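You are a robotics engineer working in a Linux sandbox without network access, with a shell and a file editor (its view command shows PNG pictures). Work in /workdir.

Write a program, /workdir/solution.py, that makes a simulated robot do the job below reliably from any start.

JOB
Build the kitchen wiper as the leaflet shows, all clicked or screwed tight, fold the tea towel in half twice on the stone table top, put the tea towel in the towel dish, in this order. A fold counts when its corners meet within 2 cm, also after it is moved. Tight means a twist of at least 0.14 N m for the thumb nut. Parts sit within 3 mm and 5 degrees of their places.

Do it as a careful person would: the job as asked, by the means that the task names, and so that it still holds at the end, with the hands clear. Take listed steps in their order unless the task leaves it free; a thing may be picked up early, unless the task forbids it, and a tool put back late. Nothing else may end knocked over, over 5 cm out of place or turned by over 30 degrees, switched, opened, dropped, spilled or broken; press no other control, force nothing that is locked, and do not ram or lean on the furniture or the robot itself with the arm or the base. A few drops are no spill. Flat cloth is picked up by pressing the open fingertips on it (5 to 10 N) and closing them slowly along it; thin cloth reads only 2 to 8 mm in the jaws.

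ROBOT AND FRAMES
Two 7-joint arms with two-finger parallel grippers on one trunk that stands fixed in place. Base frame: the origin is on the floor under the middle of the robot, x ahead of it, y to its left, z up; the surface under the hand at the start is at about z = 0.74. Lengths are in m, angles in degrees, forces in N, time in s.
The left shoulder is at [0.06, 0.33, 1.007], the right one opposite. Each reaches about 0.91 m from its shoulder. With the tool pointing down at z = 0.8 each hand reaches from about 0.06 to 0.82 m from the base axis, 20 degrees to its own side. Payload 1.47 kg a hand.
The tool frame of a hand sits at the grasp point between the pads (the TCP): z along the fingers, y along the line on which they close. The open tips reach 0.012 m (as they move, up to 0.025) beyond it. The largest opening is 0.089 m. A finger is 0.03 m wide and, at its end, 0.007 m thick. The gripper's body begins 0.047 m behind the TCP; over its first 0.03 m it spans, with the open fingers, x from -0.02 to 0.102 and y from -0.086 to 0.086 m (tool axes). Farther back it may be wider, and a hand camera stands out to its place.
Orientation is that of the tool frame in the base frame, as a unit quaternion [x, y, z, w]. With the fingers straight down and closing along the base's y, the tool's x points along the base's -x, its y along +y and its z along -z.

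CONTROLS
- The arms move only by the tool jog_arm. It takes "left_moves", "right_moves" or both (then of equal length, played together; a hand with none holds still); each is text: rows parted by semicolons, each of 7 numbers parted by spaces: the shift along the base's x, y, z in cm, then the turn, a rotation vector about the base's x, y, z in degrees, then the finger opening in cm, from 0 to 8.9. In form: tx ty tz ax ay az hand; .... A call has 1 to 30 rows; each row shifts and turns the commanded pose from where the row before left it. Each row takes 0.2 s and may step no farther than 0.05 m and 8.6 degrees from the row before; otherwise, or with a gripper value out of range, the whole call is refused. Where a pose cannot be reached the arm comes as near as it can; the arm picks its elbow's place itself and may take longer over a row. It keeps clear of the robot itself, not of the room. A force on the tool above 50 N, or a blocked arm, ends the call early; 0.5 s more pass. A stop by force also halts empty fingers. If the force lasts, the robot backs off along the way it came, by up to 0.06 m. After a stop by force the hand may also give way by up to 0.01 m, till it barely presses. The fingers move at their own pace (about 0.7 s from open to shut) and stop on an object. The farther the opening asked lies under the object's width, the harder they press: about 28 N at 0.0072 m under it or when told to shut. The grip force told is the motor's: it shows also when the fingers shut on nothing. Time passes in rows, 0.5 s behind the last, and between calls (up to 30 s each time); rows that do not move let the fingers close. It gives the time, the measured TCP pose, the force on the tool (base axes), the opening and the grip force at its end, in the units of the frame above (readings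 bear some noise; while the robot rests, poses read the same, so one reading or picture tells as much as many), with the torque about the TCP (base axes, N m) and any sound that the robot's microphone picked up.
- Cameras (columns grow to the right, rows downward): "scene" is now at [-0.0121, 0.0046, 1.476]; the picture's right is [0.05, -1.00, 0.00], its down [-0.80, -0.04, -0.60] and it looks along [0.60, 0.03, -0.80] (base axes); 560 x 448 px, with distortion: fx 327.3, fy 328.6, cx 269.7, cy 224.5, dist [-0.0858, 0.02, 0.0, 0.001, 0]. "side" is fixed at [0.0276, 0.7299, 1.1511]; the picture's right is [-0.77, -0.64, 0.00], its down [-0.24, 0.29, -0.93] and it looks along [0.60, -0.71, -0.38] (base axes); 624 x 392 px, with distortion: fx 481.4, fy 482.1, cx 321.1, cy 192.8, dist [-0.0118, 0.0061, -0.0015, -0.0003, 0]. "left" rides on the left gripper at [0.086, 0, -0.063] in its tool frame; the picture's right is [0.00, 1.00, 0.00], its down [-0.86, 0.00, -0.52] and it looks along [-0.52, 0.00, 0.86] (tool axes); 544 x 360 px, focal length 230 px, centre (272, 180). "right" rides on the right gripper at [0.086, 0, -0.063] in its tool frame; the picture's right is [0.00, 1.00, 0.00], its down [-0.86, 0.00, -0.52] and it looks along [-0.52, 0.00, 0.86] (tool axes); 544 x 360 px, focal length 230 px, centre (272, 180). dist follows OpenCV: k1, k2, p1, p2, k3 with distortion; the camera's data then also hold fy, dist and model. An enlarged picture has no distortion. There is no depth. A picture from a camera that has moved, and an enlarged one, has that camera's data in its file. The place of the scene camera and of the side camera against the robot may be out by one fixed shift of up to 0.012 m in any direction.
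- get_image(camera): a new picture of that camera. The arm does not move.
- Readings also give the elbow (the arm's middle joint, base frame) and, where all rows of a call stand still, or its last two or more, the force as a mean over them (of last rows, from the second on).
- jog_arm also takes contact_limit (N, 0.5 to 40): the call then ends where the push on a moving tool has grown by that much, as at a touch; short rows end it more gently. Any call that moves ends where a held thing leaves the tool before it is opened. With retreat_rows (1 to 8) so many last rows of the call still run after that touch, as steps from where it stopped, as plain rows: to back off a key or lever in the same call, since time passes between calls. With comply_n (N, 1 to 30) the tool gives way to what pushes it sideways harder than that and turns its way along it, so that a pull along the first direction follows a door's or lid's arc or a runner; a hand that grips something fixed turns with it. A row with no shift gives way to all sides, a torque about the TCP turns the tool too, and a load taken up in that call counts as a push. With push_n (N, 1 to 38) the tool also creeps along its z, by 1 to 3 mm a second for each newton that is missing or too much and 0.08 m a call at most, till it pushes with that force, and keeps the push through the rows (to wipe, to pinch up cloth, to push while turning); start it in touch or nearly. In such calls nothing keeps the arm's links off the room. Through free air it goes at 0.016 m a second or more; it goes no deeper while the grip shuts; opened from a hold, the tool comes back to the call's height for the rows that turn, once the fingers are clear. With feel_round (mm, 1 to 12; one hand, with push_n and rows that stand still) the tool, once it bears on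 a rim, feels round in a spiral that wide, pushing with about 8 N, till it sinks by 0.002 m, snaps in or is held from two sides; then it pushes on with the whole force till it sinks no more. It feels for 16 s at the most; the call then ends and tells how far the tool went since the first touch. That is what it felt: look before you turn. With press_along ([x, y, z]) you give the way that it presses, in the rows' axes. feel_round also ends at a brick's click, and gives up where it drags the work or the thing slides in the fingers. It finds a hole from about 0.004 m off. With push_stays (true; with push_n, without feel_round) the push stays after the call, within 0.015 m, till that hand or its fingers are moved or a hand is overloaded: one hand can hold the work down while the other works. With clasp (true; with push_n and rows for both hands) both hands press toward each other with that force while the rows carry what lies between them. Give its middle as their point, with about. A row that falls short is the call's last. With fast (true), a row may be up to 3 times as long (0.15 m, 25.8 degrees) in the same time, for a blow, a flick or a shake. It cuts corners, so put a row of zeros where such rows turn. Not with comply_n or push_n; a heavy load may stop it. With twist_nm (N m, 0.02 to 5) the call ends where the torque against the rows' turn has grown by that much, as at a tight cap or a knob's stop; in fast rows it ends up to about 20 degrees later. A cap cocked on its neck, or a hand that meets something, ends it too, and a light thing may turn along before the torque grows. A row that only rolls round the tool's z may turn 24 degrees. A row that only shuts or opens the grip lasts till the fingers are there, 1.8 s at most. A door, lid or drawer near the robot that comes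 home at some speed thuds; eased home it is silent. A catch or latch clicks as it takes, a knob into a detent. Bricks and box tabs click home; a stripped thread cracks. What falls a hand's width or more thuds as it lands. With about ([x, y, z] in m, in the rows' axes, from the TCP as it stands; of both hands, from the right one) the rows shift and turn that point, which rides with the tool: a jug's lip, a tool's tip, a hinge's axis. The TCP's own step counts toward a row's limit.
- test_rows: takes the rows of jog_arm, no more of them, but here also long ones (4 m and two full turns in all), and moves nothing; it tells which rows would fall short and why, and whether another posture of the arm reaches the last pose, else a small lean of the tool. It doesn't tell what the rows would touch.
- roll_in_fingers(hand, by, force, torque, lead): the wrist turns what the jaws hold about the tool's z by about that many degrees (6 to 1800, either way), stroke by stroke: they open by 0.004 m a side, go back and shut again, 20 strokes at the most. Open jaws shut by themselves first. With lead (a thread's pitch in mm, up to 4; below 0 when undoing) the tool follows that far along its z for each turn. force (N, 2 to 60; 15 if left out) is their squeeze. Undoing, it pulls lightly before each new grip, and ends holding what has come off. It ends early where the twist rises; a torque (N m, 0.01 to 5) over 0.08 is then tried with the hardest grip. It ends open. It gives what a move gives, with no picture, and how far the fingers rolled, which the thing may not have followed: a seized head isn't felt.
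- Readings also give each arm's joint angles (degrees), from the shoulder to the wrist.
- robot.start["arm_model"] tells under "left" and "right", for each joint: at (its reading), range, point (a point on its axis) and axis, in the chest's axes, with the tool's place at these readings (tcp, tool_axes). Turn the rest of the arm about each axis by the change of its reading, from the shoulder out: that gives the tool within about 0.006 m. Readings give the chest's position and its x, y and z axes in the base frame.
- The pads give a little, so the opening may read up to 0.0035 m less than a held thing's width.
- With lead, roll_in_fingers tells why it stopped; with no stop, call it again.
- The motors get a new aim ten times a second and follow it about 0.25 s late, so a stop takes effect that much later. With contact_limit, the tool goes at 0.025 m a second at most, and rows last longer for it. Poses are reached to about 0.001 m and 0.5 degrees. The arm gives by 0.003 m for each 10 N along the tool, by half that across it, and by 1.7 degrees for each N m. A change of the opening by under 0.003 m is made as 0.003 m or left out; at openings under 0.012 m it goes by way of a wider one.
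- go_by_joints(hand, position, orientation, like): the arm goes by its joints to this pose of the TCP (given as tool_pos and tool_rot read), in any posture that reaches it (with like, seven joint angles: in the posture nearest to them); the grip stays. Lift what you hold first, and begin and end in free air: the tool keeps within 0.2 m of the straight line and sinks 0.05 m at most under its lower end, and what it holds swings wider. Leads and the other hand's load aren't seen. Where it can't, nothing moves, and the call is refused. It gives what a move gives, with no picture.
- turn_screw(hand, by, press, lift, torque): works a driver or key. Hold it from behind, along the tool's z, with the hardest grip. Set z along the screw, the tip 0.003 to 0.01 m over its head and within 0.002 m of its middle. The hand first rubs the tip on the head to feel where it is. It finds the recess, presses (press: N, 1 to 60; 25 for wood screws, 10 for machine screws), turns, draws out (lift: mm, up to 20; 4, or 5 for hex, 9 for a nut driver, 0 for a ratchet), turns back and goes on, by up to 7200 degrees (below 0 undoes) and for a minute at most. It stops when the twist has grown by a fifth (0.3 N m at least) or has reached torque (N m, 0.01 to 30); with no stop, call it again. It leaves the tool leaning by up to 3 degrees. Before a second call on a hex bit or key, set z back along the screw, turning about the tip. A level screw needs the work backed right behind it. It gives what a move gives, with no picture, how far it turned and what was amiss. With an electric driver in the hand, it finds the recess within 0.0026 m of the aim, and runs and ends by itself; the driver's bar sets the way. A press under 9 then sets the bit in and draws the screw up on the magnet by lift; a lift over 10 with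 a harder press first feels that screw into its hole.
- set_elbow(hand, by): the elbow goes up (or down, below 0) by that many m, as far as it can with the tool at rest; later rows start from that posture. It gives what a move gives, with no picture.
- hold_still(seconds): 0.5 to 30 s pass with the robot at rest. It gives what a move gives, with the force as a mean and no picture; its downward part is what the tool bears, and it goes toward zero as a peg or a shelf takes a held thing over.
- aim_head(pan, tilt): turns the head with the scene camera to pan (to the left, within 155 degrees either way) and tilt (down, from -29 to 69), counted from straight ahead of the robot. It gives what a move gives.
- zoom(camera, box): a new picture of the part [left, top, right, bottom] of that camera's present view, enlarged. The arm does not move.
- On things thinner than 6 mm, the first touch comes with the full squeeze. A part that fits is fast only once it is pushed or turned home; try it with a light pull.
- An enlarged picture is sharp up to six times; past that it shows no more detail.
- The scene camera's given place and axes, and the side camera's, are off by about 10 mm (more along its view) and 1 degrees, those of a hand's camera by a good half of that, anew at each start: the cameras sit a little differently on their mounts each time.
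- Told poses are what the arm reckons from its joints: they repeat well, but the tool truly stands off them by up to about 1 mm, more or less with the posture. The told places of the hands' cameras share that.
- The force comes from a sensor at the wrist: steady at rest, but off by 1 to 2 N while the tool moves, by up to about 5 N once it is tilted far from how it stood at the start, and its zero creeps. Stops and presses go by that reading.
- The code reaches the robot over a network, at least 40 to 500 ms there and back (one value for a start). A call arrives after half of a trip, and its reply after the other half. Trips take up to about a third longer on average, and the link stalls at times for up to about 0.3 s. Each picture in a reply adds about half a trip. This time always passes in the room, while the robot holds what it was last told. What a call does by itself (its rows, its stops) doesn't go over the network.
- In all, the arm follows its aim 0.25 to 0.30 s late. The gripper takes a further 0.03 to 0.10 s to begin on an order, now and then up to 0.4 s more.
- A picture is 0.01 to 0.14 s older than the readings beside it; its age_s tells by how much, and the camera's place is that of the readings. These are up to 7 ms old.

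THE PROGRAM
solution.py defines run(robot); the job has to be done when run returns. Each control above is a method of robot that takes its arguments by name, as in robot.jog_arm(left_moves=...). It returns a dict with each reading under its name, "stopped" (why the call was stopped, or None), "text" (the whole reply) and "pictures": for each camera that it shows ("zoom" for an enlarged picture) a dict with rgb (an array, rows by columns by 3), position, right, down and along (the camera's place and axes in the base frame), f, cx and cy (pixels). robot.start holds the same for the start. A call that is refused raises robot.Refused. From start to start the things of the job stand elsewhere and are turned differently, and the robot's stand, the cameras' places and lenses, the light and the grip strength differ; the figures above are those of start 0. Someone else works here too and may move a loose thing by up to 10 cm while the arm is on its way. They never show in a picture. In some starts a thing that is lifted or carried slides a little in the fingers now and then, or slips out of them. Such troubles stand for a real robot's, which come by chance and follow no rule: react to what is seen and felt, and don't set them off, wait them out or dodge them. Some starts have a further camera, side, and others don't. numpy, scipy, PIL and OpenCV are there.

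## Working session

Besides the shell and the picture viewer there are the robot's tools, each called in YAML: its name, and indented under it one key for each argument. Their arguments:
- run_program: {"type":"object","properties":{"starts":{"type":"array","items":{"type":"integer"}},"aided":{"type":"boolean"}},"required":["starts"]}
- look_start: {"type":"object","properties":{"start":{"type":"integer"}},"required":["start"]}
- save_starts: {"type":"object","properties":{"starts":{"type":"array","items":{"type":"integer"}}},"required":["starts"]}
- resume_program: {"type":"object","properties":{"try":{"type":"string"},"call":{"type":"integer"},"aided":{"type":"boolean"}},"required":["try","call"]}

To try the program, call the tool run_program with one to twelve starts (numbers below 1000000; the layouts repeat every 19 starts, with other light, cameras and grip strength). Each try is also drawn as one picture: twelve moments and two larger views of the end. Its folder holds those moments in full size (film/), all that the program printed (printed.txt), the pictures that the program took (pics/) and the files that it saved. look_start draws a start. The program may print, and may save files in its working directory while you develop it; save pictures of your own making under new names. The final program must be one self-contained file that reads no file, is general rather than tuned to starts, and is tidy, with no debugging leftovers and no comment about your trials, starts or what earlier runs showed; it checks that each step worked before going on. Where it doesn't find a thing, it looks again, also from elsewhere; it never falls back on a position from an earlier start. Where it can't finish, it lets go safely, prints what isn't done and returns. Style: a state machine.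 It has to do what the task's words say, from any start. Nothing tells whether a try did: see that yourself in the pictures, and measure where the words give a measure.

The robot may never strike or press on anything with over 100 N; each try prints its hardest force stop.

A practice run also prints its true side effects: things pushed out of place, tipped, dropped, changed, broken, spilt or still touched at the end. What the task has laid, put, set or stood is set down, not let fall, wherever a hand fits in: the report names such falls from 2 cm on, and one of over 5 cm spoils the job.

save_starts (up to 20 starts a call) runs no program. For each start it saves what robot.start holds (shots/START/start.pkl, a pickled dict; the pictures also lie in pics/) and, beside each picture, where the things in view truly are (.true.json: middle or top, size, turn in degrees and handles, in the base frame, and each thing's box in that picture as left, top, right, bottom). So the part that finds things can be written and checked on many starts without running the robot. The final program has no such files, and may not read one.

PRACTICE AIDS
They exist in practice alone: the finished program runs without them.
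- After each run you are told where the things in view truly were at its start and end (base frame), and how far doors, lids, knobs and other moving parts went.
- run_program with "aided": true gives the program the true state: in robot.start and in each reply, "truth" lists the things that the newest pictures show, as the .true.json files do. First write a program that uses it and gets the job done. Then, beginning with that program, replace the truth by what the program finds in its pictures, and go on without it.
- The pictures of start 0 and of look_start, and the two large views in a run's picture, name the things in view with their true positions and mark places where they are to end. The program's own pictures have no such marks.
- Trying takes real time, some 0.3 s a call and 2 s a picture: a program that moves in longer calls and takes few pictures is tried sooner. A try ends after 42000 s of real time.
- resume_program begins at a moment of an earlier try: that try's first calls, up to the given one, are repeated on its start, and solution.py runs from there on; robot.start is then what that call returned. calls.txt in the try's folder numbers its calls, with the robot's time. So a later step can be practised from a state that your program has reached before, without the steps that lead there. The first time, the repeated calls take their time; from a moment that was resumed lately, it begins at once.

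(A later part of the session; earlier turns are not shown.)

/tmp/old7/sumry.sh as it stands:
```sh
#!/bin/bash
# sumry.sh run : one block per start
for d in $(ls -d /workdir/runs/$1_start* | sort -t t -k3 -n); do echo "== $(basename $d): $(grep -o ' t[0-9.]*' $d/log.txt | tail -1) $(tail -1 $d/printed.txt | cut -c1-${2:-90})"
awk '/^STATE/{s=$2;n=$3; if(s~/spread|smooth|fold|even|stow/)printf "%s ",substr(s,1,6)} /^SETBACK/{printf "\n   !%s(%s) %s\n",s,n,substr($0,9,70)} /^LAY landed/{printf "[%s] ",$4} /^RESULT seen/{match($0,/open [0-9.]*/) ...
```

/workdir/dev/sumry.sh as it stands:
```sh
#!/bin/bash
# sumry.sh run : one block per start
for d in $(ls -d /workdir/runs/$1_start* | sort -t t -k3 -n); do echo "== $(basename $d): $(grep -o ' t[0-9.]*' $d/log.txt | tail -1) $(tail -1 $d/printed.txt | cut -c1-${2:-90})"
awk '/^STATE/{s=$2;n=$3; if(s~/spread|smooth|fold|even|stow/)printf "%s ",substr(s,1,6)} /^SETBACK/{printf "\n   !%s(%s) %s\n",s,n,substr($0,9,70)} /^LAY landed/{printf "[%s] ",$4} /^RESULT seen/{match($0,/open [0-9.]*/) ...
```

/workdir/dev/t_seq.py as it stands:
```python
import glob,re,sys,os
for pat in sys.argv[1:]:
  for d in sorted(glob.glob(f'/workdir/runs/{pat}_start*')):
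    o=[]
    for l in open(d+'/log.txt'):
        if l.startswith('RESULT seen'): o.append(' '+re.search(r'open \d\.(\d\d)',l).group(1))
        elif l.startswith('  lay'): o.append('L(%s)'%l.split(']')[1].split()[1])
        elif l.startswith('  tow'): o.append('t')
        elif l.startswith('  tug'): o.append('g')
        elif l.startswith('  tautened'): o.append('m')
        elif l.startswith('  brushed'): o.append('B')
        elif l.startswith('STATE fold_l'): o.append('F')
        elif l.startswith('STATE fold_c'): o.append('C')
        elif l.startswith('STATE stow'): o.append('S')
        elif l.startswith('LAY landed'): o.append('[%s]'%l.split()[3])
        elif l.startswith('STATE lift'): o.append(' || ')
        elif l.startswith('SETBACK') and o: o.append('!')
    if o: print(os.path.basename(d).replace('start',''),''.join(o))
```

run_program:
  starts: [162,163,164,165,166,167,168,169,170,171,172,173]
  aided: true

```text
start 162: the program ran to its end; ended at 2152 s after 1382 calls; force stops 0; side effects: none; picture: runs/075_start162/film.png
truly, at the start (base frame, m): wiper head middle [0.513, 0.099, 0.757], turned -86.0 degrees; rubber strip middle [0.376, 0.106, 0.746], turned -89.0 degrees; clamp bar middle [0.668, 0.029, 0.744], turned -108.0 degrees; wiper handle middle [0.509, 0.285, 0.754], turned -90.0 degrees; black button middle [0.52, 0.471, 0.745], turned 99.0 degrees; black button middle [0.583, 0.459, 0.745], turned 0.0 degrees; black button middle [0.445, 0.032, 0.745], turned -175.0 degrees; black button middle [0.51, 0.407, 0.745], turned 103.0 degrees; thumb nut middle [0.668, 0.264, 0.746], turned -76.0 degrees; thumb nut middle [0.651, 0.314, 0.746], turned -127.0 degrees; grip pad middle [0.582, 0.124,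 0.745], turned 150.0 degrees; grip pad middle [0.571, 0.046, 0.745], turned -111.0 degrees; hanging eyelet middle [0.599, 0.179, 0.749], turned 153.0 degrees; tea towel middle [0.607, -0.177, 0.757], its own corners [[0.568, -0.083, 0.741], [0.537, -0.146, 0.744], [0.67, -0.309, 0.741], [0.725, -0.161, 0.741]], 33% lying open; stone table top top [0.69, -0.05, 0.74], turned -90.0 degrees; towel dish top [0.664, -0.504, 0.744], turned -104.0 degrees
truly, at the end (base frame, m): wiper head middle [0.567, 0.384, 0.757], turned 179.0 degrees; rubber strip middle [0.566, 0.38, 0.753], turned -1.0 degrees; clamp bar middle [0.566, 0.384, 0.755], turned 179.0 degrees; wiper handle middle [0.568, 0.478, 0.755], turned 0.0 degrees; black button middle [0.675, 0.383, 0.765], turned -22.0 degrees; black button middle [0.459, 0.385, 0.765], turned -141.0 degrees; black button middle [0.499, 0.385, 0.765], turned 95.0 degrees; black button middle [0.635, 0.383, 0.765], turned -17.0 degrees; thumb nut middle [0.543, 0.384, 0.77], turned -94.0 degrees; thumb nut middle [0.591, 0.384, 0.77], turned -171.0 degrees; grip pad middle [0.568, 0.486, 0.769], turned 131.0 degrees; grip pad middle [0.568, 0.522, 0.769], turned -121.0 degrees; hanging eyelet middle [0.567, 0.57, 0.756], turned 132.0 degrees; tea towel middle [0.566, 0.001, 0.743], its own corners [[0.522, 0.192, 0.741], [0.523, 0.162, 0.743], [0.559, -0.185, 0.741], [0.461, -0.158, 0.741]], 58% lying open; stone table top top [0.69, -0.05, 0.74], turned -90.0 degrees; towel dish top [0.664, -0.504, 0.744], turned -104.0 degrees
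Setback in PLAN: injected lost.
Setback in PLAN: injected flip.
Setback in FIT_PART: the wiper lies the other way round.
Setback in NEXT_STEP: the wiper is no longer where it was.
Setback in FOLD_CROSSWISE: the fingers did not catch both layers of the towel evenly.
TMAX
Not done: the first fold, the second fold, putting the tea towel in its dish.

start 163: the program ran to its end; ended at 2163 s after 1258 calls; force stops 0; side effects: none; picture: runs/075_start163/film.png
truly, at the start (base frame, m): wiper head middle [0.376, 0.017, 0.757], turned -92.0 degrees; rubber strip middle [0.296, 0.163, 0.746], turned -101.0 degrees; clamp bar middle [0.604, 0.166, 0.744], turned -65.0 degrees; wiper handle middle [0.409, 0.383, 0.754], turned -101.0 degrees; black button middle [0.472, 0.532, 0.745], turned -167.0 degrees; black button middle [0.414, 0.467, 0.745], turned -115.0 degrees; black button middle [0.511, 0.061, 0.745], turned -73.0 degrees; black button middle [0.492, 0.16, 0.745], turned -23.0 degrees; thumb nut middle [0.636, 0.345, 0.746], turned -17.0 degrees; thumb nut middle [0.599, 0.395, 0.746], turned 157.0 degrees; grip pad middle [0.46, -0.01, 0.745], turned -85.0 degrees; grip pad middle [0.466, 0.115, 0.745], turned -112.0 degrees; hanging eyelet middle [0.39, 0.168, 0.749], turned 163.0 degrees; tea towel middle [0.507, -0.131, 0.755], its own corners [[0.47, -0.039, 0.741], [0.431, -0.129, 0.744], [0.569, -0.274, 0.741], [0.628, -0.093, 0.741]], 38% lying open; stone table top top [0.59, 0.0, 0.74], turned -90.0 degrees; towel dish top [0.476, -0.46, 0.744], turned -110.0 degrees
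truly, at the end (base frame, m): wiper head middle [0.497, 0.536, 0.757], turned 43.0 degrees; rubber strip middle [0.495, 0.54, 0.753], turned -137.0 degrees; clamp bar middle [0.498, 0.537, 0.755], turned 43.0 degrees; wiper handle middle [0.563, 0.469, 0.755], turned -135.0 degrees; black button middle [0.419, 0.462, 0.765], turned -93.0 degrees; black button middle [0.576, 0.61, 0.765], turned -52.0 degrees; black button middle [0.547, 0.583, 0.765], turned 51.0 degrees; black button middle [0.448, 0.49, 0.765], turned 100.0 degrees; thumb nut middle [0.515, 0.553, 0.77], turned 18.0 degrees; thumb nut middle [0.48, 0.52, 0.77], turned 166.0 degrees; grip pad middle [0.594, 0.438, 0.769], turned -50.0 degrees; grip pad middle [0.569, 0.463, 0.769], turned -57.0 degrees; hanging eyelet middle [0.628, 0.403, 0.756], turned -171.0 degrees; tea towel middle [0.473, -0.458, 0.748], its own corners [[0.397, -0.388, 0.748], [0.398, -0.393, 0.758], [0.405, -0.381, 0.745], [0.397, -0.388, 0.746]], 27% lying open; stone table top top [0.59, 0.0, 0.74], turned -90.0 degrees; towel dish top [0.476, -0.46, 0.744], turned -110.0 degrees
Setback in PLAN: injected lost.
Setback in PLAN: injected flip.
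Setback in MOVE_WORK: the wiper lies the other way round.
Setback in TAKE_PART: the grip pad is no longer where it was.
The wiper is built, and the folded tea towel lies in its dish.

start 164: the program ran to its end; ended at 1724 s after 1084 calls; force stops 0; side effects: none; picture: runs/075_start164/film.png
truly, at the start (base frame, m): wiper head middle [0.472, -0.028, 0.757], turned -91.0 degrees; rubber strip middle [0.385, -0.005, 0.746], turned -87.0 degrees; clamp bar middle [0.578, 0.091, 0.744], turned -97.0 degrees; wiper handle middle [0.505, 0.287, 0.754], turned -87.0 degrees; black button middle [0.535, 0.357, 0.745], turned 157.0 degrees; black button middle [0.457, 0.438, 0.745], turned 96.0 degrees; black button middle [0.365, 0.194, 0.745], turned -179.0 degrees; black button middle [0.441, 0.4, 0.745], turned 10.0 degrees; thumb nut middle [0.765, 0.315, 0.746], turned -172.0 degrees; thumb nut middle [0.54, 0.397, 0.746], turned -106.0 degrees; grip pad middle [0.667, 0.0, 0.745], turned 113.0 degrees; grip pad middle [0.731, 0.224, 0.745], turned -150.0 degrees; hanging eyelet middle [0.665, 0.274, 0.749], turned 126.0 degrees; tea towel middle [0.583, -0.149, 0.756], its own corners [[0.557, -0.076, 0.741], [0.534, -0.114, 0.769], [0.641, -0.301, 0.741], [0.683, -0.105, 0.741]], 37% lying open; stone table top top [0.69, -0.05, 0.74], turned -90.0 degrees; towel dish top [0.555, -0.493, 0.744], turned -86.0 degrees
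truly, at the end (base frame, m): wiper head middle [0.475, 0.385, 0.757], turned -1.0 degrees; rubber strip middle [0.475, 0.381, 0.753], turned 0.0 degrees; clamp bar middle [0.475, 0.384, 0.755], turned -1.0 degrees; wiper handle middle [0.475, 0.478, 0.755], turned 0.0 degrees; black button middle [0.543, 0.384, 0.765], turned -164.0 degrees; black button middle [0.583, 0.384, 0.765], turned 124.0 degrees; black button middle [0.407, 0.385, 0.765], turned -100.0 degrees; black button middle [0.367, 0.386, 0.765], turned 60.0 degrees; thumb nut middle [0.499, 0.384, 0.77], turned -114.0 degrees; thumb nut middle [0.451, 0.385, 0.77], turned -65.0 degrees; grip pad middle [0.475, 0.523, 0.769], turned -177.0 degrees; grip pad middle [0.475, 0.487, 0.769], turned -99.0 degrees; hanging eyelet middle [0.475, 0.571, 0.756], turned 174.0 degrees; tea towel middle [0.552, -0.49, 0.748], its own corners [[0.465, -0.429, 0.747], [0.468, -0.43, 0.745], [0.47, -0.428, 0.76], [0.468, -0.439, 0.755]], 27% lying open; stone table top top [0.69, -0.05, 0.74], turned -90.0 degrees; towel dish top [0.555, -0.493, 0.744], turned -86.0 degrees
Setback in PLAN: injected lost.
Setback in PLAN: injected flip.
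Setback in MOVE_WORK: the wiper lies the other way round.
Setback in TAKE_PART: the fingers missed the hanging eyelet.
The wiper is built, and the folded tea towel lies in its dish.

start 165: the program ran to its end; ended at 2089 s after 1320 calls; force stops 0; side effects: none; picture: runs/075_start165/film.png
truly, at the start (base frame, m): wiper head middle [0.536, 0.095, 0.757], turned -95.0 degrees; rubber strip middle [0.454, 0.058, 0.746], turned -91.0 degrees; clamp bar middle [0.7, 0.147, 0.744], turned -168.0 degrees; wiper handle middle [0.557, 0.32, 0.754], turned -83.0 degrees; black button middle [0.418, 0.393, 0.745], turned 112.0 degrees; black button middle [0.73, 0.373, 0.745], turned -111.0 degrees; black button middle [0.416, 0.357, 0.745], turned -175.0 degrees; black button middle [0.621, 0.501, 0.745], turned 100.0 degrees; thumb nut middle [0.573, 0.426, 0.746], turned 149.0 degrees; thumb nut middle [0.737, 0.291, 0.746], turned 125.0 degrees; grip pad middle [0.412, 0.311, 0.745], turned 80.0 degrees; grip pad middle [0.816, 0.255, 0.745], turned 139.0 degrees; hanging eyelet middle [0.638, 0.042, 0.749], turned -109.0 degrees; tea towel middle [0.63, -0.157, 0.754], its own corners [[0.586, -0.056, 0.741], [0.545, -0.115, 0.741], [0.702, -0.298, 0.741], [0.687, -0.162, 0.767]], 40% lying open; stone table top top [0.74, -0.05, 0.74], turned -90.0 degrees; towel dish top [0.592, -0.456, 0.744], turned -92.0 degrees
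truly, at the end (base frame, m): wiper head middle [0.677, 0.384, 0.757], turned 179.0 degrees; rubber strip middle [0.676, 0.38, 0.753], turned -1.0 degrees; clamp bar middle [0.676, 0.384, 0.755], turned -1.0 degrees; wiper handle middle [0.678, 0.478, 0.755], turned 0.0 degrees; black button middle [0.745, 0.383, 0.765], turned 1.0 degrees; black button middle [0.569, 0.386, 0.765], turned 121.0 degrees; black button middle [0.609, 0.385, 0.765], turned 95.0 degrees; black button middle [0.785, 0.382, 0.765], turned -13.0 degrees; thumb nut middle [0.701, 0.384, 0.77], turned 102.0 degrees; thumb nut middle [0.653, 0.384, 0.77], turned 97.0 degrees; grip pad middle [0.678, 0.486, 0.769], turned 51.0 degrees; grip pad middle [0.678, 0.522, 0.769], turned 119.0 degrees; hanging eyelet middle [0.678, 0.57, 0.756], turned -110.0 degrees; tea towel middle [0.598, -0.073, 0.743], its own corners [[0.74, -0.102, 0.741], [0.663, 0.11, 0.741], [0.382, -0.081, 0.741], [0.542, -0.273, 0.756]], 93% lying open; stone table top top [0.74, -0.05, 0.74], turned -90.0 degrees; towel dish top [0.592, -0.456, 0.744], turned -92.0 degrees
Setback in PLAN: injected lost.
Setback in PLAN: injected flip.
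Setback in MOVE_WORK: the wiper lies the other way round.
TMAX
Not done: the first fold, the second fold, putting the tea towel in its dish.

start 166: the program ran to its end; ended at 2488 s after 1439 calls; force stops 0; side effects: none; picture: runs/075_start166/film.png
truly, at the start (base frame, m): wiper head middle [0.782, 0.277, 0.757], turned -88.0 degrees; rubber strip middle [0.465, 0.025, 0.746], turned 105.0 degrees; clamp bar middle [0.723, 0.192, 0.744], turned -90.0 degrees; wiper handle middle [0.591, 0.414, 0.754], turned -81.0 degrees; black button middle [0.625, 0.271, 0.745], turned 41.0 degrees; black button middle [0.422, 0.289, 0.745], turned 121.0 degrees; black button middle [0.679, 0.501, 0.745], turned -62.0 degrees; black button middle [0.666, 0.099, 0.745], turned -141.0 degrees; thumb nut middle [0.569, 0.546, 0.746], turned 12.0 degrees; thumb nut middle [0.63, 0.199, 0.746], turned -63.0 degrees; grip pad middle [0.525, 0.201, 0.745], turned -157.0 degrees; grip pad middle [0.575, 0.278, 0.745], turned -162.0 degrees; hanging eyelet middle [0.51, 0.271, 0.749], turned -108.0 degrees; tea towel middle [0.645, -0.085, 0.755], its own corners [[0.597, 0.016, 0.741], [0.565, -0.055, 0.741], [0.709, -0.236, 0.741], [0.766, -0.057, 0.741]], 41% lying open; stone table top top [0.74, 0.05, 0.74], turned -90.0 degrees; towel dish top [0.616, -0.408, 0.744], turned -95.0 degrees
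truly, at the end (base frame, m): wiper head middle [0.558, 0.493, 0.757], turned -60.0 degrees; rubber strip middle [0.554, 0.49, 0.753], turned -60.0 degrees; clamp bar middle [0.558, 0.492, 0.755], turned -60.0 degrees; wiper handle middle [0.639, 0.539, 0.755], turned -60.0 degrees; black button middle [0.592, 0.434, 0.765], turned 81.0 degrees; black button middle [0.524, 0.552, 0.765], turned -119.0 degrees; black button middle [0.504, 0.586, 0.765], turned -31.0 degrees; black button middle [0.612, 0.399, 0.765], turned -101.0 degrees; thumb nut middle [0.57, 0.472, 0.77], turned 6.0 degrees; thumb nut middle [0.546, 0.514, 0.77], turned -9.0 degrees; grip pad middle [0.677, 0.561, 0.769], turned -116.0 degrees; grip pad middle [0.646, 0.543, 0.769], turned -132.0 degrees; hanging eyelet middle [0.719, 0.585, 0.756], turned -77.0 degrees; tea towel middle [0.615, -0.405, 0.748], its own corners [[0.534, -0.343, 0.754], [0.533, -0.342, 0.753], [0.533, -0.34, 0.747], [0.538, -0.34, 0.745]], 26% lying open; stone table top top [0.74, 0.05, 0.74], turned -90.0 degrees; towel dish top [0.616, -0.408, 0.744], turned -95.0 degrees
Setback in PLAN: injected lost.
Setback in PLAN: injected flip.
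Setback in MOVE_WORK: the wiper lies the other way round.
Setback in SPREAD_TOWEL: the left hand did not pinch up the towel.
The wiper is built, and the folded tea towel lies in its dish.

start 167: the program ran to its end; ended at 2319 s after 1461 calls; force stops 0; side effects: none; picture: runs/075_start167/film.png
truly, at the start (base frame, m): wiper head middle [0.697, 0.095, 0.757], turned 99.0 degrees; rubber strip middle [0.371, 0.091, 0.746], turned -99.0 degrees; clamp bar middle [0.576, 0.107, 0.744], turned -86.0 degrees; wiper handle middle [0.459, 0.368, 0.754], turned -81.0 degrees; black button middle [0.315, 0.318, 0.745], turned -3.0 degrees; black button middle [0.357, 0.273, 0.745], turned 80.0 degrees; black button middle [0.686, 0.329, 0.745], turned -122.0 degrees; black button middle [0.451, 0.449, 0.745], turned -37.0 degrees; thumb nut middle [0.721, 0.253, 0.746], turned 43.0 degrees; thumb nut middle [0.611, 0.485, 0.746], turned 117.0 degrees; grip pad middle [0.506, 0.207, 0.745], turned 86.0 degrees; grip pad middle [0.467, 0.0, 0.745], turned 9.0 degrees; hanging eyelet middle [0.608, 0.271, 0.749], turned -113.0 degrees; tea towel middle [0.555, -0.108, 0.754], its own corners [[0.509, -0.024, 0.741], [0.474, -0.07, 0.741], [0.613, -0.257, 0.741], [0.673, -0.074, 0.741]], 40% lying open; stone table top top [0.64, 0.0, 0.74], turned -90.0 degrees; towel dish top [0.515, -0.453, 0.744], turned -107.0 degrees
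truly, at the end (base frame, m): wiper head middle [0.443, 0.429, 0.757], turned 167.0 degrees; rubber strip middle [0.443, 0.425, 0.753], turned -13.0 degrees; clamp bar middle [0.444, 0.429, 0.755], turned -13.0 degrees; wiper handle middle [0.469, 0.519, 0.755], turned -15.0 degrees; black button middle [0.51, 0.413, 0.765], turned 44.0 degrees; black button middle [0.377, 0.444, 0.765], turned 156.0 degrees; black button middle [0.548, 0.404, 0.765], turned -46.0 degrees; black button middle [0.338, 0.454, 0.765], turned 10.0 degrees; thumb nut middle [0.42, 0.434, 0.77], turned 51.0 degrees; thumb nut middle [0.467, 0.423, 0.77], turned 136.0 degrees; grip pad middle [0.471, 0.527, 0.769], turned 141.0 degrees; grip pad middle [0.48, 0.561, 0.769], turned 92.0 degrees; hanging eyelet middle [0.493, 0.608, 0.756], turned -59.0 degrees; tea towel middle [0.569, -0.01, 0.744], its own corners [[0.537, -0.2, 0.741], [0.477, -0.165, 0.743], [0.537, 0.181, 0.747], [0.542, 0.145, 0.742]], 55% lying open; stone table top top [0.64, 0.0, 0.74], turned -90.0 degrees; towel dish top [0.515, -0.453, 0.744], turned -107.0 degrees
Setback in PLAN: injected lost.
Setback in FIT_PART: the thumb nut slipped out of the fingers.
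Setback in TAKE_PART: the grip pad is no longer where it was.
Setback in TAKE_PART: the fingers met something on their way to the grip pad.
TMAX
Not done: the first fold, the second fold, putting the tea towel in its dish.

start 168: the program ran to its end; ended at 1580 s after 1030 calls; force stops 0; side effects: none; picture: runs/075_start168/film.png
truly, at the start (base frame, m): wiper head middle [0.45, 0.135, 0.757], turned -90.0 degrees; rubber strip middle [0.38, 0.081, 0.746], turned -83.0 degrees; clamp bar middle [0.63, 0.113, 0.744], turned -94.0 degrees; wiper handle middle [0.503, 0.353, 0.754], turned -90.0 degrees; black button middle [0.355, 0.54, 0.745], turned -107.0 degrees; black button middle [0.357, 0.403, 0.745], turned 57.0 degrees; black button middle [0.556, 0.456, 0.745], turned 22.0 degrees; black button middle [0.388, 0.476, 0.745], turned 69.0 degrees; thumb nut middle [0.349, 0.281, 0.746], turned 142.0 degrees; thumb nut middle [0.514, 0.075, 0.746], turned 85.0 degrees; grip pad middle [0.621, -0.039, 0.745], turned 74.0 degrees; grip pad middle [0.562, 0.107, 0.745], turned 92.0 degrees; hanging eyelet middle [0.559, 0.222, 0.749], turned 80.0 degrees; tea towel middle [0.545, -0.135, 0.755], its own corners [[0.497, -0.034, 0.741], [0.465, -0.105, 0.741], [0.609, -0.286, 0.741], [0.666, -0.106, 0.741]], 41% lying open; stone table top top [0.64, 0.0, 0.74], turned -90.0 degrees; towel dish top [0.495, -0.45, 0.744], turned -111.0 degrees
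truly, at the end (base frame, m): wiper head middle [0.562, 0.474, 0.757], turned -45.0 degrees; rubber strip middle [0.559, 0.471, 0.753], turned -44.0 degrees; clamp bar middle [0.562, 0.474, 0.755], turned -45.0 degrees; wiper handle middle [0.629, 0.541, 0.755], turned -45.0 degrees; black button middle [0.639, 0.399, 0.765], turned -132.0 degrees; black button middle [0.513, 0.522, 0.765], turned 73.0 degrees; black button middle [0.485, 0.55, 0.765], turned 47.0 degrees; black button middle [0.61, 0.427, 0.765], turned 67.0 degrees; thumb nut middle [0.579, 0.458, 0.77], turned 155.0 degrees; thumb nut middle [0.544, 0.491, 0.77], turned 141.0 degrees; grip pad middle [0.66, 0.572, 0.769], turned 125.0 degrees; grip pad middle [0.634, 0.546, 0.769], turned 135.0 degrees; hanging eyelet middle [0.694, 0.606, 0.756], turned 102.0 degrees; tea towel middle [0.493, -0.447, 0.748], its own corners [[0.425, -0.368, 0.75], [0.417, -0.375, 0.751], [0.421, -0.37, 0.746], [0.427, -0.37, 0.745]], 27% lying open; stone table top top [0.64, 0.0, 0.74], turned -90.0 degrees; towel dish top [0.495, -0.45, 0.744], turned -111.0 degrees
Setback in PLAN: injected lost.
The wiper is built, and the folded tea towel lies in its dish.

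start 169: the program ran to its end; ended at 2204 s after 1303 calls; force stops 0; side effects: none; picture: runs/075_start169/film.png
truly, at the start (base frame, m): wiper head middle [0.533, 0.084, 0.757], turned -95.0 degrees; rubber strip middle [0.441, 0.094, 0.746], turned -89.0 degrees; clamp bar middle [0.703, 0.062, 0.744], turned -114.0 degrees; wiper handle middle [0.553, 0.305, 0.754], turned -82.0 degrees; black button middle [0.712, 0.372, 0.745], turned -157.0 degrees; black button middle [0.762, 0.218, 0.745], turned 35.0 degrees; black button middle [0.821, 0.209, 0.745], turned 80.0 degrees; black button middle [0.826, 0.156, 0.745], turned 148.0 degrees; thumb nut middle [0.822, 0.274, 0.746], turned -89.0 degrees; thumb nut middle [0.413, 0.293, 0.746], turned 79.0 degrees; grip pad middle [0.398, 0.244, 0.745], turned -171.0 degrees; grip pad middle [0.864, -0.004, 0.745], turned 90.0 degrees; hanging eyelet middle [0.718, 0.208, 0.749], turned -105.0 degrees; tea towel middle [0.623, -0.177, 0.756], its own corners [[0.587, -0.095, 0.741], [0.547, -0.157, 0.755], [0.71, -0.285, 0.741], [0.751, -0.141, 0.741]], 36% lying open; stone table top top [0.74, -0.05, 0.74], turned -90.0 degrees; towel dish top [0.659, -0.486, 0.744], turned -77.0 degrees
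truly, at the end (base frame, m): wiper head middle [0.692, 0.385, 0.757], turned 180.0 degrees; rubber strip middle [0.691, 0.381, 0.753], turned 0.0 degrees; clamp bar middle [0.692, 0.385, 0.755], turned 180.0 degrees; wiper handle middle [0.692, 0.479, 0.755], turned 0.0 degrees; black button middle [0.76, 0.384, 0.765], turned 93.0 degrees; black button middle [0.624, 0.385, 0.765], turned -73.0 degrees; black button middle [0.8, 0.384, 0.765], turned -10.0 degrees; black button middle [0.584, 0.386, 0.765], turned 47.0 degrees; thumb nut middle [0.716, 0.385, 0.77], turned -128.0 degrees; thumb nut middle [0.668, 0.385, 0.77], turned 50.0 degrees; grip pad middle [0.692, 0.487, 0.769], turned 161.0 degrees; grip pad middle [0.692, 0.523, 0.769], turned 68.0 degrees; hanging eyelet middle [0.692, 0.571, 0.756], turned -125.0 degrees; tea towel middle [0.657, -0.488, 0.748], its own corners [[0.562, -0.445, 0.748], [0.568, -0.451, 0.761], [0.568, -0.435, 0.748], [0.564, -0.442, 0.748]], 27% lying open; stone table top top [0.74, -0.05, 0.74], turned -90.0 degrees; towel dish top [0.659, -0.486, 0.744], turned -77.0 degrees
Setback in PLAN: injected lost.
Setback in PLAN: injected flip.
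Setback in MOVE_WORK: the wiper lies the other way round.
Setback in LAY_PART_DOWN: the thumb nut slipped out of the fingers.
The wiper is built, and the folded tea towel lies in its dish.

start 170: the program ran to its end; ended at 2020 s after 1090 calls; force stops 0; side effects: none; picture: runs/075_start170/film.png
truly, at the start (base frame, m): wiper head middle [0.462, 0.137, 0.757], turned -94.0 degrees; rubber strip middle [0.362, 0.084, 0.746], turned -98.0 degrees; clamp bar middle [0.626, 0.127, 0.744], turned -95.0 degrees; wiper handle middle [0.365, 0.358, 0.754], turned 83.0 degrees; black button middle [0.534, 0.505, 0.745], turned -64.0 degrees; black button middle [0.322, 0.524, 0.745], turned -104.0 degrees; black button middle [0.703, 0.374, 0.745], turned -15.0 degrees; black button middle [0.705, 0.239, 0.745], turned -72.0 degrees; thumb nut middle [0.45, 0.553, 0.746], turned -97.0 degrees; thumb nut middle [0.445, 0.444, 0.746], turned 38.0 degrees; grip pad middle [0.376, 0.277, 0.745], turned -169.0 degrees; grip pad middle [0.69, 0.176, 0.745], turned -177.0 degrees; hanging eyelet middle [0.7, 0.306, 0.749], turned -42.0 degrees; tea towel middle [0.559, -0.119, 0.754], its own corners [[0.511, -0.022, 0.741], [0.471, -0.084, 0.741], [0.634, -0.244, 0.742], [0.639, -0.157, 0.769]], 41% lying open; stone table top top [0.64, 0.0, 0.74], turned -90.0 degrees; towel dish top [0.569, -0.433, 0.744], turned -93.0 degrees
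truly, at the end (base frame, m): wiper head middle [0.516, 0.476, 0.757], turned -45.0 degrees; rubber strip middle [0.513, 0.473, 0.753], turned -45.0 degrees; clamp bar middle [0.517, 0.476, 0.755], turned -45.0 degrees; wiper handle middle [0.583, 0.542, 0.755], turned -45.0 degrees; black button middle [0.592, 0.4, 0.765], turned -10.0 degrees; black button middle [0.439, 0.552, 0.765], turned -101.0 degrees; black button middle [0.564, 0.428, 0.765], turned -40.0 degrees; black button middle [0.468, 0.524, 0.765], turned -100.0 degrees; thumb nut middle [0.533, 0.459, 0.77], turned -114.0 degrees; thumb nut middle [0.499, 0.493, 0.77], turned 59.0 degrees; grip pad middle [0.614, 0.573, 0.769], turned -133.0 degrees; grip pad middle [0.589, 0.548, 0.769], turned -151.0 degrees; hanging eyelet middle [0.648, 0.607, 0.756], turned -59.0 degrees; tea towel middle [0.566, -0.431, 0.748], its own corners [[0.481, -0.369, 0.747], [0.487, -0.366, 0.746], [0.49, -0.362, 0.751], [0.479, -0.373, 0.747]], 28% lying open; stone table top top [0.64, 0.0, 0.74], turned -90.0 degrees; towel dish top [0.569, -0.433, 0.744], turned -93.0 degrees
Setback in FIT_PART: the rubber strip slipped out of the fingers.
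Setback in PLAN: injected lost.
Setback in FIT_PART: the black button slipped out of the fingers.
The wiper is built, and the folded tea towel lies in its dish.

start 171: the program ran to its end; ended at 1873 s after 1080 calls; force stops 0; side effects: none; picture: runs/075_start171/film.png
truly, at the start (base frame, m): wiper head middle [0.528, 0.066, 0.757], turned -94.0 degrees; rubber strip middle [0.434, 0.007, 0.746], turned -94.0 degrees; clamp bar middle [0.619, 0.106, 0.744], turned -87.0 degrees; wiper handle middle [0.509, 0.285, 0.754], turned -90.0 degrees; black button middle [0.369, 0.381, 0.745], turned -173.0 degrees; black button middle [0.664, 0.275, 0.745], turned 106.0 degrees; black button middle [0.707, 0.175, 0.745], turned 51.0 degrees; black button middle [0.523, 0.363, 0.745], turned 169.0 degrees; thumb nut middle [0.752, 0.057, 0.746], turned -149.0 degrees; thumb nut middle [0.64, 0.366, 0.746], turned -103.0 degrees; grip pad middle [0.424, 0.201, 0.745], turned 94.0 degrees; grip pad middle [0.356, 0.295, 0.745], turned 170.0 degrees; hanging eyelet middle [0.541, 0.407, 0.749], turned 43.0 degrees; tea towel middle [0.564, -0.167, 0.753], its own corners [[0.527, -0.095, 0.741], [0.486, -0.145, 0.741], [0.627, -0.311, 0.741], [0.654, -0.108, 0.741]], 36% lying open; stone table top top [0.69, -0.05, 0.74], turned -90.0 degrees; towel dish top [0.526, -0.503, 0.744], turned -99.0 degrees
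truly, at the end (base frame, m): wiper head middle [0.565, 0.461, 0.757], turned -91.0 degrees; rubber strip middle [0.561, 0.461, 0.753], turned -91.0 degrees; clamp bar middle [0.565, 0.461, 0.755], turned -91.0 degrees; wiper handle middle [0.658, 0.462, 0.755], turned -90.0 degrees; black button middle [0.566, 0.529, 0.765], turned -160.0 degrees; black button middle [0.566, 0.569, 0.765], turned 136.0 degrees; black button middle [0.564, 0.353, 0.765], turned 70.0 degrees; black button middle [0.564, 0.393, 0.765], turned 178.0 degrees; thumb nut middle [0.565, 0.437, 0.77], turned -113.0 degrees; thumb nut middle [0.565, 0.485, 0.77], turned -82.0 degrees; grip pad middle [0.702, 0.462, 0.769], turned 122.0 degrees; grip pad middle [0.666, 0.462, 0.769], turned 179.0 degrees; hanging eyelet middle [0.75, 0.462, 0.756], turned 41.0 degrees; tea towel middle [0.524, -0.497, 0.748], its own corners [[0.447, -0.427, 0.752], [0.446, -0.431, 0.751], [0.448, -0.428, 0.746], [0.452, -0.427, 0.745]], 27% lying open; stone table top top [0.69, -0.05, 0.74], turned -90.0 degrees; towel dish top [0.526, -0.503, 0.744], turned -99.0 degrees
Setback in PLAN: injected lost.
Setback in PLAN: injected flip.
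Setback in MOVE_WORK: the wiper lies the other way round.
The wiper is built, and the folded tea towel lies in its dish.

start 172: the program ran to its end; ended at 2372 s after 1251 calls; force stops 0; side effects: none; picture: runs/075_start172/film.png
truly, at the start (base frame, m): wiper head middle [0.579, 0.058, 0.757], turned -89.0 degrees; rubber strip middle [0.491, 0.081, 0.746], turned -91.0 degrees; clamp bar middle [0.764, 0.085, 0.744], turned 93.0 degrees; wiper handle middle [0.609, 0.285, 0.754], turned -90.0 degrees; black button middle [0.568, 0.351, 0.745], turned 80.0 degrees; black button middle [0.687, 0.19, 0.745], turned -49.0 degrees; black button middle [0.67, 0.437, 0.745], turned 49.0 degrees; black button middle [0.529, 0.427, 0.745], turned -136.0 degrees; thumb nut middle [0.712, -0.081, 0.746], turned -93.0 degrees; thumb nut middle [0.577, 0.416, 0.746], turned -127.0 degrees; grip pad middle [0.761, 0.407, 0.745], turned -36.0 degrees; grip pad middle [0.67, 0.031, 0.745], turned -132.0 degrees; hanging eyelet middle [0.652, 0.11, 0.749], turned -34.0 degrees; tea towel middle [0.695, -0.185, 0.755], its own corners [[0.647, -0.084, 0.741], [0.615, -0.155, 0.741], [0.759, -0.336, 0.741], [0.816, -0.157, 0.741]], 41% lying open; stone table top top [0.79, -0.05, 0.74], turned -90.0 degrees; towel dish top [0.683, -0.497, 0.744], turned -88.0 degrees
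truly, at the end (base frame, m): wiper head middle [0.59, 0.55, 0.757], turned 0.0 degrees; rubber strip middle [0.591, 0.553, 0.753], turned -180.0 degrees; clamp bar middle [0.589, 0.55, 0.755], turned -180.0 degrees; wiper handle middle [0.59, 0.456, 0.755], turned 180.0 degrees; black button middle [0.522, 0.55, 0.765], turned 149.0 degrees; black button middle [0.658, 0.549, 0.765], turned 21.0 degrees; black button middle [0.482, 0.55, 0.765], turned 109.0 degrees; black button middle [0.698, 0.549, 0.765], turned -97.0 degrees; thumb nut middle [0.566, 0.55, 0.77], turned -81.0 degrees; thumb nut middle [0.614, 0.549, 0.77], turned -147.0 degrees; grip pad middle [0.59, 0.412, 0.769], turned -157.0 degrees; grip pad middle [0.59, 0.448, 0.769], turned -143.0 degrees; hanging eyelet middle [0.59, 0.364, 0.756], turned -102.0 degrees; tea towel middle [0.577, 0.035, 0.748], its own corners [[0.592, 0.187, 0.741], [0.465, 0.017, 0.747], [0.624, -0.128, 0.741], [0.557, 0.024, 0.741]], 49% lying open; stone table top top [0.79, -0.05, 0.74], turned -90.0 degrees; towel dish top [0.683, -0.497, 0.744], turned -88.0 degrees
Setback in PLAN: injected lost.
Setback in PLAN: injected flip.
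Setback in FIT_PART: the wiper lies the other way round.
TMAX
Not done: the first fold, the second fold, putting the tea towel in its dish.

start 173: the program ran to its end; ended at 2176 s after 1332 calls; force stops 0; side effects: none; picture: runs/075_start173/film.png
truly, at the start (base frame, m): wiper head middle [0.484, 0.056, 0.757], turned 83.0 degrees; rubber strip middle [0.411, 0.1, 0.746], turned -90.0 degrees; clamp bar middle [0.644, 0.097, 0.744], turned 95.0 degrees; wiper handle middle [0.502, 0.311, 0.754], turned -68.0 degrees; black button middle [0.343, 0.094, 0.745], turned 74.0 degrees; black button middle [0.417, 0.409, 0.745], turned -90.0 degrees; black button middle [0.667, 0.332, 0.745], turned 48.0 degrees; black button middle [0.608, 0.424, 0.745], turned 166.0 degrees; thumb nut middle [0.6, 0.47, 0.746], turned -180.0 degrees; thumb nut middle [0.352, 0.207, 0.746], turned -111.0 degrees; grip pad middle [0.655, 0.256, 0.745], turned -149.0 degrees; grip pad middle [0.577, 0.009, 0.745], turned 168.0 degrees; hanging eyelet middle [0.563, 0.517, 0.749], turned -21.0 degrees; tea towel middle [0.595, -0.185, 0.755], its own corners [[0.547, -0.084, 0.741], [0.515, -0.155, 0.741], [0.659, -0.336, 0.741], [0.716, -0.157, 0.741]], 41% lying open; stone table top top [0.69, -0.05, 0.74], turned -90.0 degrees; towel dish top [0.607, -0.492, 0.744], turned -104.0 degrees
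truly, at the end (base frame, m): wiper head middle [0.471, 0.384, 0.757], turned 179.0 degrees; rubber strip middle [0.471, 0.38, 0.753], turned -1.0 degrees; clamp bar middle [0.471, 0.384, 0.755], turned 179.0 degrees; wiper handle middle [0.472, 0.478, 0.755], turned 0.0 degrees; black button middle [0.403, 0.385, 0.765], turned -177.0 degrees; black button middle [0.539, 0.383, 0.765], turned -52.0 degrees; black button middle [0.363, 0.386, 0.765], turned 117.0 degrees; black button middle [0.579, 0.383, 0.765], turned -155.0 degrees; thumb nut middle [0.495, 0.384, 0.77], turned -143.0 degrees; thumb nut middle [0.447, 0.384, 0.77], turned -22.0 degrees; grip pad middle [0.472, 0.522, 0.769], turned -80.0 degrees; grip pad middle [0.472, 0.486, 0.769], turned -103.0 degrees; hanging eyelet middle [0.472, 0.57, 0.756], turned 16.0 degrees; tea towel middle [0.601, -0.487, 0.748], its own corners [[0.527, -0.412, 0.751], [0.52, -0.419, 0.75], [0.523, -0.42, 0.748], [0.529, -0.416, 0.745]], 27% lying open; stone table top top [0.69, -0.05, 0.74], turned -90.0 degrees; towel dish top [0.607, -0.492, 0.744], turned -104.0 degrees
Setback in PLAN: injected lost.
The wiper is built, and the folded tea towel lies in its dish.
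```

```bash
cd /workdir/dev; ./sumry.sh 075 | grep -v inject | cut -c1-700; python3 t_seq.py 075 2>&1 | cut -c1-420
```

```text
== 075_start162:  t Not done: the first fold, the second fold, putting the tea towel in its dish.
   !fit_part(4) the wiper lies the other way round
   !next_step(8) the wiper is no longer where it was
.33 spread .39 spread .50 spread .91 smooth .93 smooth .95 smooth .98 smooth fold_l .50 fold_c 
   !fold_crosswise(12) the fingers did not catch both layers of the towel evenly
.49 fold_c [13] .24 .49 spread .50 spread .49 spread .51 spread .50 spread .49 spread .49 spread .47 spread .48 spread .49 spread .49 spread .48 spread .46 spread .49 spread .56 spread 
== 075_start163:  t The wiper is built, and the folded tea towel lies in its dish.
   !move_work(5) the wiper lies the other way round
   !take_part(10) the grip pad is no longer where it was
.37 spread .43 spread .97 spread .99 smooth .99 smooth fold_l .50 fold_c [9] .25 .48 spread .60 spread .63 spread .63 spread .62 spread .99 smooth .00 smooth fold_l .50 fold_c [21] .26 stow_t [19] .26 
== 075_start164:  t The wiper is built, and the folded tea towel lies in its dish.
   !move_work(6) the wiper lies the other way round
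   !take_part(11) the fingers missed the hanging eyelet
.36 spread .39 spread .90 spread .81 spread .91 smooth .89 smooth .91 smooth .91 spread .91 .97 spread .97 spread .99 smooth .99 smooth .00 smooth fold_l .50 fold_c [18] .24 stow_t [16] .24 
== 075_start165:  t Not done: the first fold, the second fold, putting the tea towel in its dish.
   !move_work(6) the wiper lies the other way round
.39 spread .52 spread .98 smooth .98 smooth .99 smooth .99 spread .99 smooth .99 smooth .99 smooth fold_l .50 fold_c [8] .24 .50 spread .53 spread .55 spread .54 spread .56 spread .56 spread .56 spread .49 spread .50 spread .50 spread .49 spread .50 spread .52 spread .43 spread .89 spread .91 .91 .92 spread 
== 075_start166:  t The wiper is built, and the folded tea towel lies in its dish.
   !move_work(4) the wiper lies the other way round
.40 spread .46 spread 
   !spread_towel(12) the left hand did not pinch up the towel
.46 spread .61 spread .58 spread .63 spread .99 smooth .99 smooth fold_l .50 fold_c [10] .26 stow_t [11] .26 .49 spread .51 spread .50 spread .50 spread .49 spread .63 spread .98 smooth .99 smooth .99 smooth fold_l .50 fold_c [10] .25 stow_t [12] .25 
== 075_start167:  t Not done: the first fold, the second fold, putting the tea towel in its dish.
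   !fit_part(8) the thumb nut slipped out of the fingers
   !take_part(10) the grip pad is no longer where it was
   !take_part(10) the fingers met something on their way to the grip pad
.39 spread .44 spread .96 smooth .96 smooth .97 smooth fold_l .50 fold_c [10] .26 stow_t [9] .26 .25 spread .25 spread .25 spread .25 spread .25 spread .25 spread .23 spread .24 spread .24 spread .24 spread .24 spread .24 spread .25 spread .25 spread .26 spread .26 spread .26 spread .26 spread .26 spread .46 spread .48 spread .48 spread .53 spread 
== 075_start168:  t The wiper is built, and the folded tea towel lies in its dish.
.39 spread .46 spread .94 spread .99 smooth .99 smooth fold_l .50 fold_c [9] .25 stow_t [9] .26 .51 spread .97 smooth .98 smooth .99 smooth fold_l .50 fold_c [9] .25 stow_t [13] .26 
== 075_start169:  t The wiper is built, and the folded tea towel lies in its dish.
   !move_work(5) the wiper lies the other way round
   !lay_part_down(8) the thumb nut slipped out of the fingers
.36 spread .40 spread .51 spread .50 spread .95 spread .96 spread .99 smooth .99 smooth fold_l .50 fold_c [10] .25 .49 spread .60 spread .59 spread .60 spread .60 spread .90 smooth .92 smooth .99 smooth .99 smooth fold_l .49 fold_c [20] .26 stow_t [21] .26 
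== 075_start170:  t The wiper is built, and the folded tea towel lies in its dish.
   !fit_part(0) the rubber strip slipped out of the fingers
   !fit_part(4) the black button slipped out of the fingers
.40 spread .50 spread .55 spread .55 spread .67 spread .88 smooth .87 spread .88 smooth .87 smooth .90 spread .98 smooth .99 smooth .00 smooth fold_l .50 fold_c [10] .25 stow_t [17] .25 
== 075_start171:  t The wiper is built, and the folded tea towel lies in its dish.
   !move_work(6) the wiper lies the other way round
.35 spread .36 spread .87 spread .97 smooth .98 smooth .98 smooth fold_l .50 fold_c [9] .25 stow_t [10] .26 .50 spread .57 spread .58 spread .99 smooth .99 smooth fold_l .50 fold_c [9] .26 stow_t [10] .26 
== 075_start172:  t Not done: the first fold, the second fold, putting the tea towel in its dish.
   !fit_part(4) the wiper lies the other way round
.40 spread .61 spread .94 smooth .96 smooth .96 smooth .00 smooth fold_l .50 fold_c [9] .26 .26 spread .26 spread .26 spread .26 spread .26 spread .26 spread .26 spread .18 spread .35 spread .37 spread .37 spread .41 spread .39 spread .40 spread .40 spread .40 spread .40 spread .48 spread 
== 075_start173:  t The wiper is built, and the folded tea towel lies in its dish.
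.39 spread .45 spread .86 smooth .96 smooth .98 smooth fold_l .50 fold_c [11] .26 stow_t [11] .26 .43 spread .46 spread .46 spread .93 .93 .93 spread .93 spread .87 smooth .87 spread .81 spread .82 smooth .82 spread .81 spread .80 spread .99 smooth .99 smooth fold_l .50 fold_c [10] .26 stow_t [11] .26 
075_162  33g 39gt 50L(-25) 91m 93m 95m 98FL(84) 50C! 49C[13] 24 || L(74) 49L(20) 50t 49g 51t 50L(-55) 49t 49gL(34) 47t 48t 49t 49L(31) 48t 46t 49L(13) 56
075_163  37g 43L(3) 97L(-85) 99m 99FL(0) 50C[9] 25 || L(74) 48L(16) 60L(-3) 63L(7) 63t 62L(-109) 99m 00FL(1) 50C[21] 26S[19] 26
075_164  36g 39L(-1) 90L(86) 81L(91) 91m 89m 91m 91t 91Bt 97t 97L(-9) 99m 99m 00FL(0) 50C[18] 24S[16] 24
075_165  39t 52L(12) 98m 98m 99t 99t 99t 99m 99FL(9) 50C[8] 24 || L(88) 50L(7) 53g 55L(-11) 54t 56t 56t 56L(34) 49g 50g 50t 49t 50t 52L(39) 43L(-93) 89t 91B 91B 92
075_166  40g 46L(0)! 46t 61t 58t 63L(23) 99m 99FL(-87) 50C[10] 26S[11] 26 || L(93) 49g 51t 50t 50t 49L(-32) 63L(2) 98m 99m 99FL(-5) 50C[10] 25S[12] 25
075_167  39g 44L(0) 96m 96m 97FL(-90) 50C[10] 26S[9] 26 || L(-66) 25g 25g 25t 25t 25t 25L(-54) 23t 24g 24g 24t 24t 24L(9) 25g 25g 26t 26t 26t 26t 26L(1) 46g 48g 48L(41) 53
075_168  39g 46L(3) 94L(-87) 99m 99FL(-1) 50C[9] 25S[9] 26 || L(-62) 51L(-18) 97m 98m 99FL(-4) 50C[9] 25S[13] 26
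075_169  36g 40gt 51t 50L(27) 95t 96L(-27) 99m 99FL(0) 50C[10] 25 || L(87) 49L(5) 60t 59t 60t 60L(-23) 90m 92m 99m 99FL(-3) 49C[20] 26S[21] 26
075_170  40t 50L(120) 55t 55g 67L(-72) 88m 87L(87) 88m 87m 90L(85) 98m 99m 00FL(-85) 50C[10] 25S[17] 25
075_171  35g 36L(-10) 87t 97m 98m 98FL(-46) 50C[9] 25S[10] 26 || L(82) 50t 57t 58L(-44) 99m 99FL(0) 50C[9] 26S[10] 26
075_172  40t 61t 94m 96m 96m 00FL(-81) 50C[9] 26 || L(88) 26g 26g 26t 26t 26t 26t 26L(-53) 18L(66) 35L(18) 37g 37g 41t 39t 40t 40t 40t 40L(1) 48
075_173  39g 45L(3) 86m 96m 98FL(-68) 50C[11] 26S[11] 26 || L(82) 43L(16) 46t 46L(-112) 93B 93B 93t 93L(121) 87m 87L(-8) 81t 82m 82t 81t 80L(35) 99m 99FL(0) 50C[10] 26S[11] 26
```

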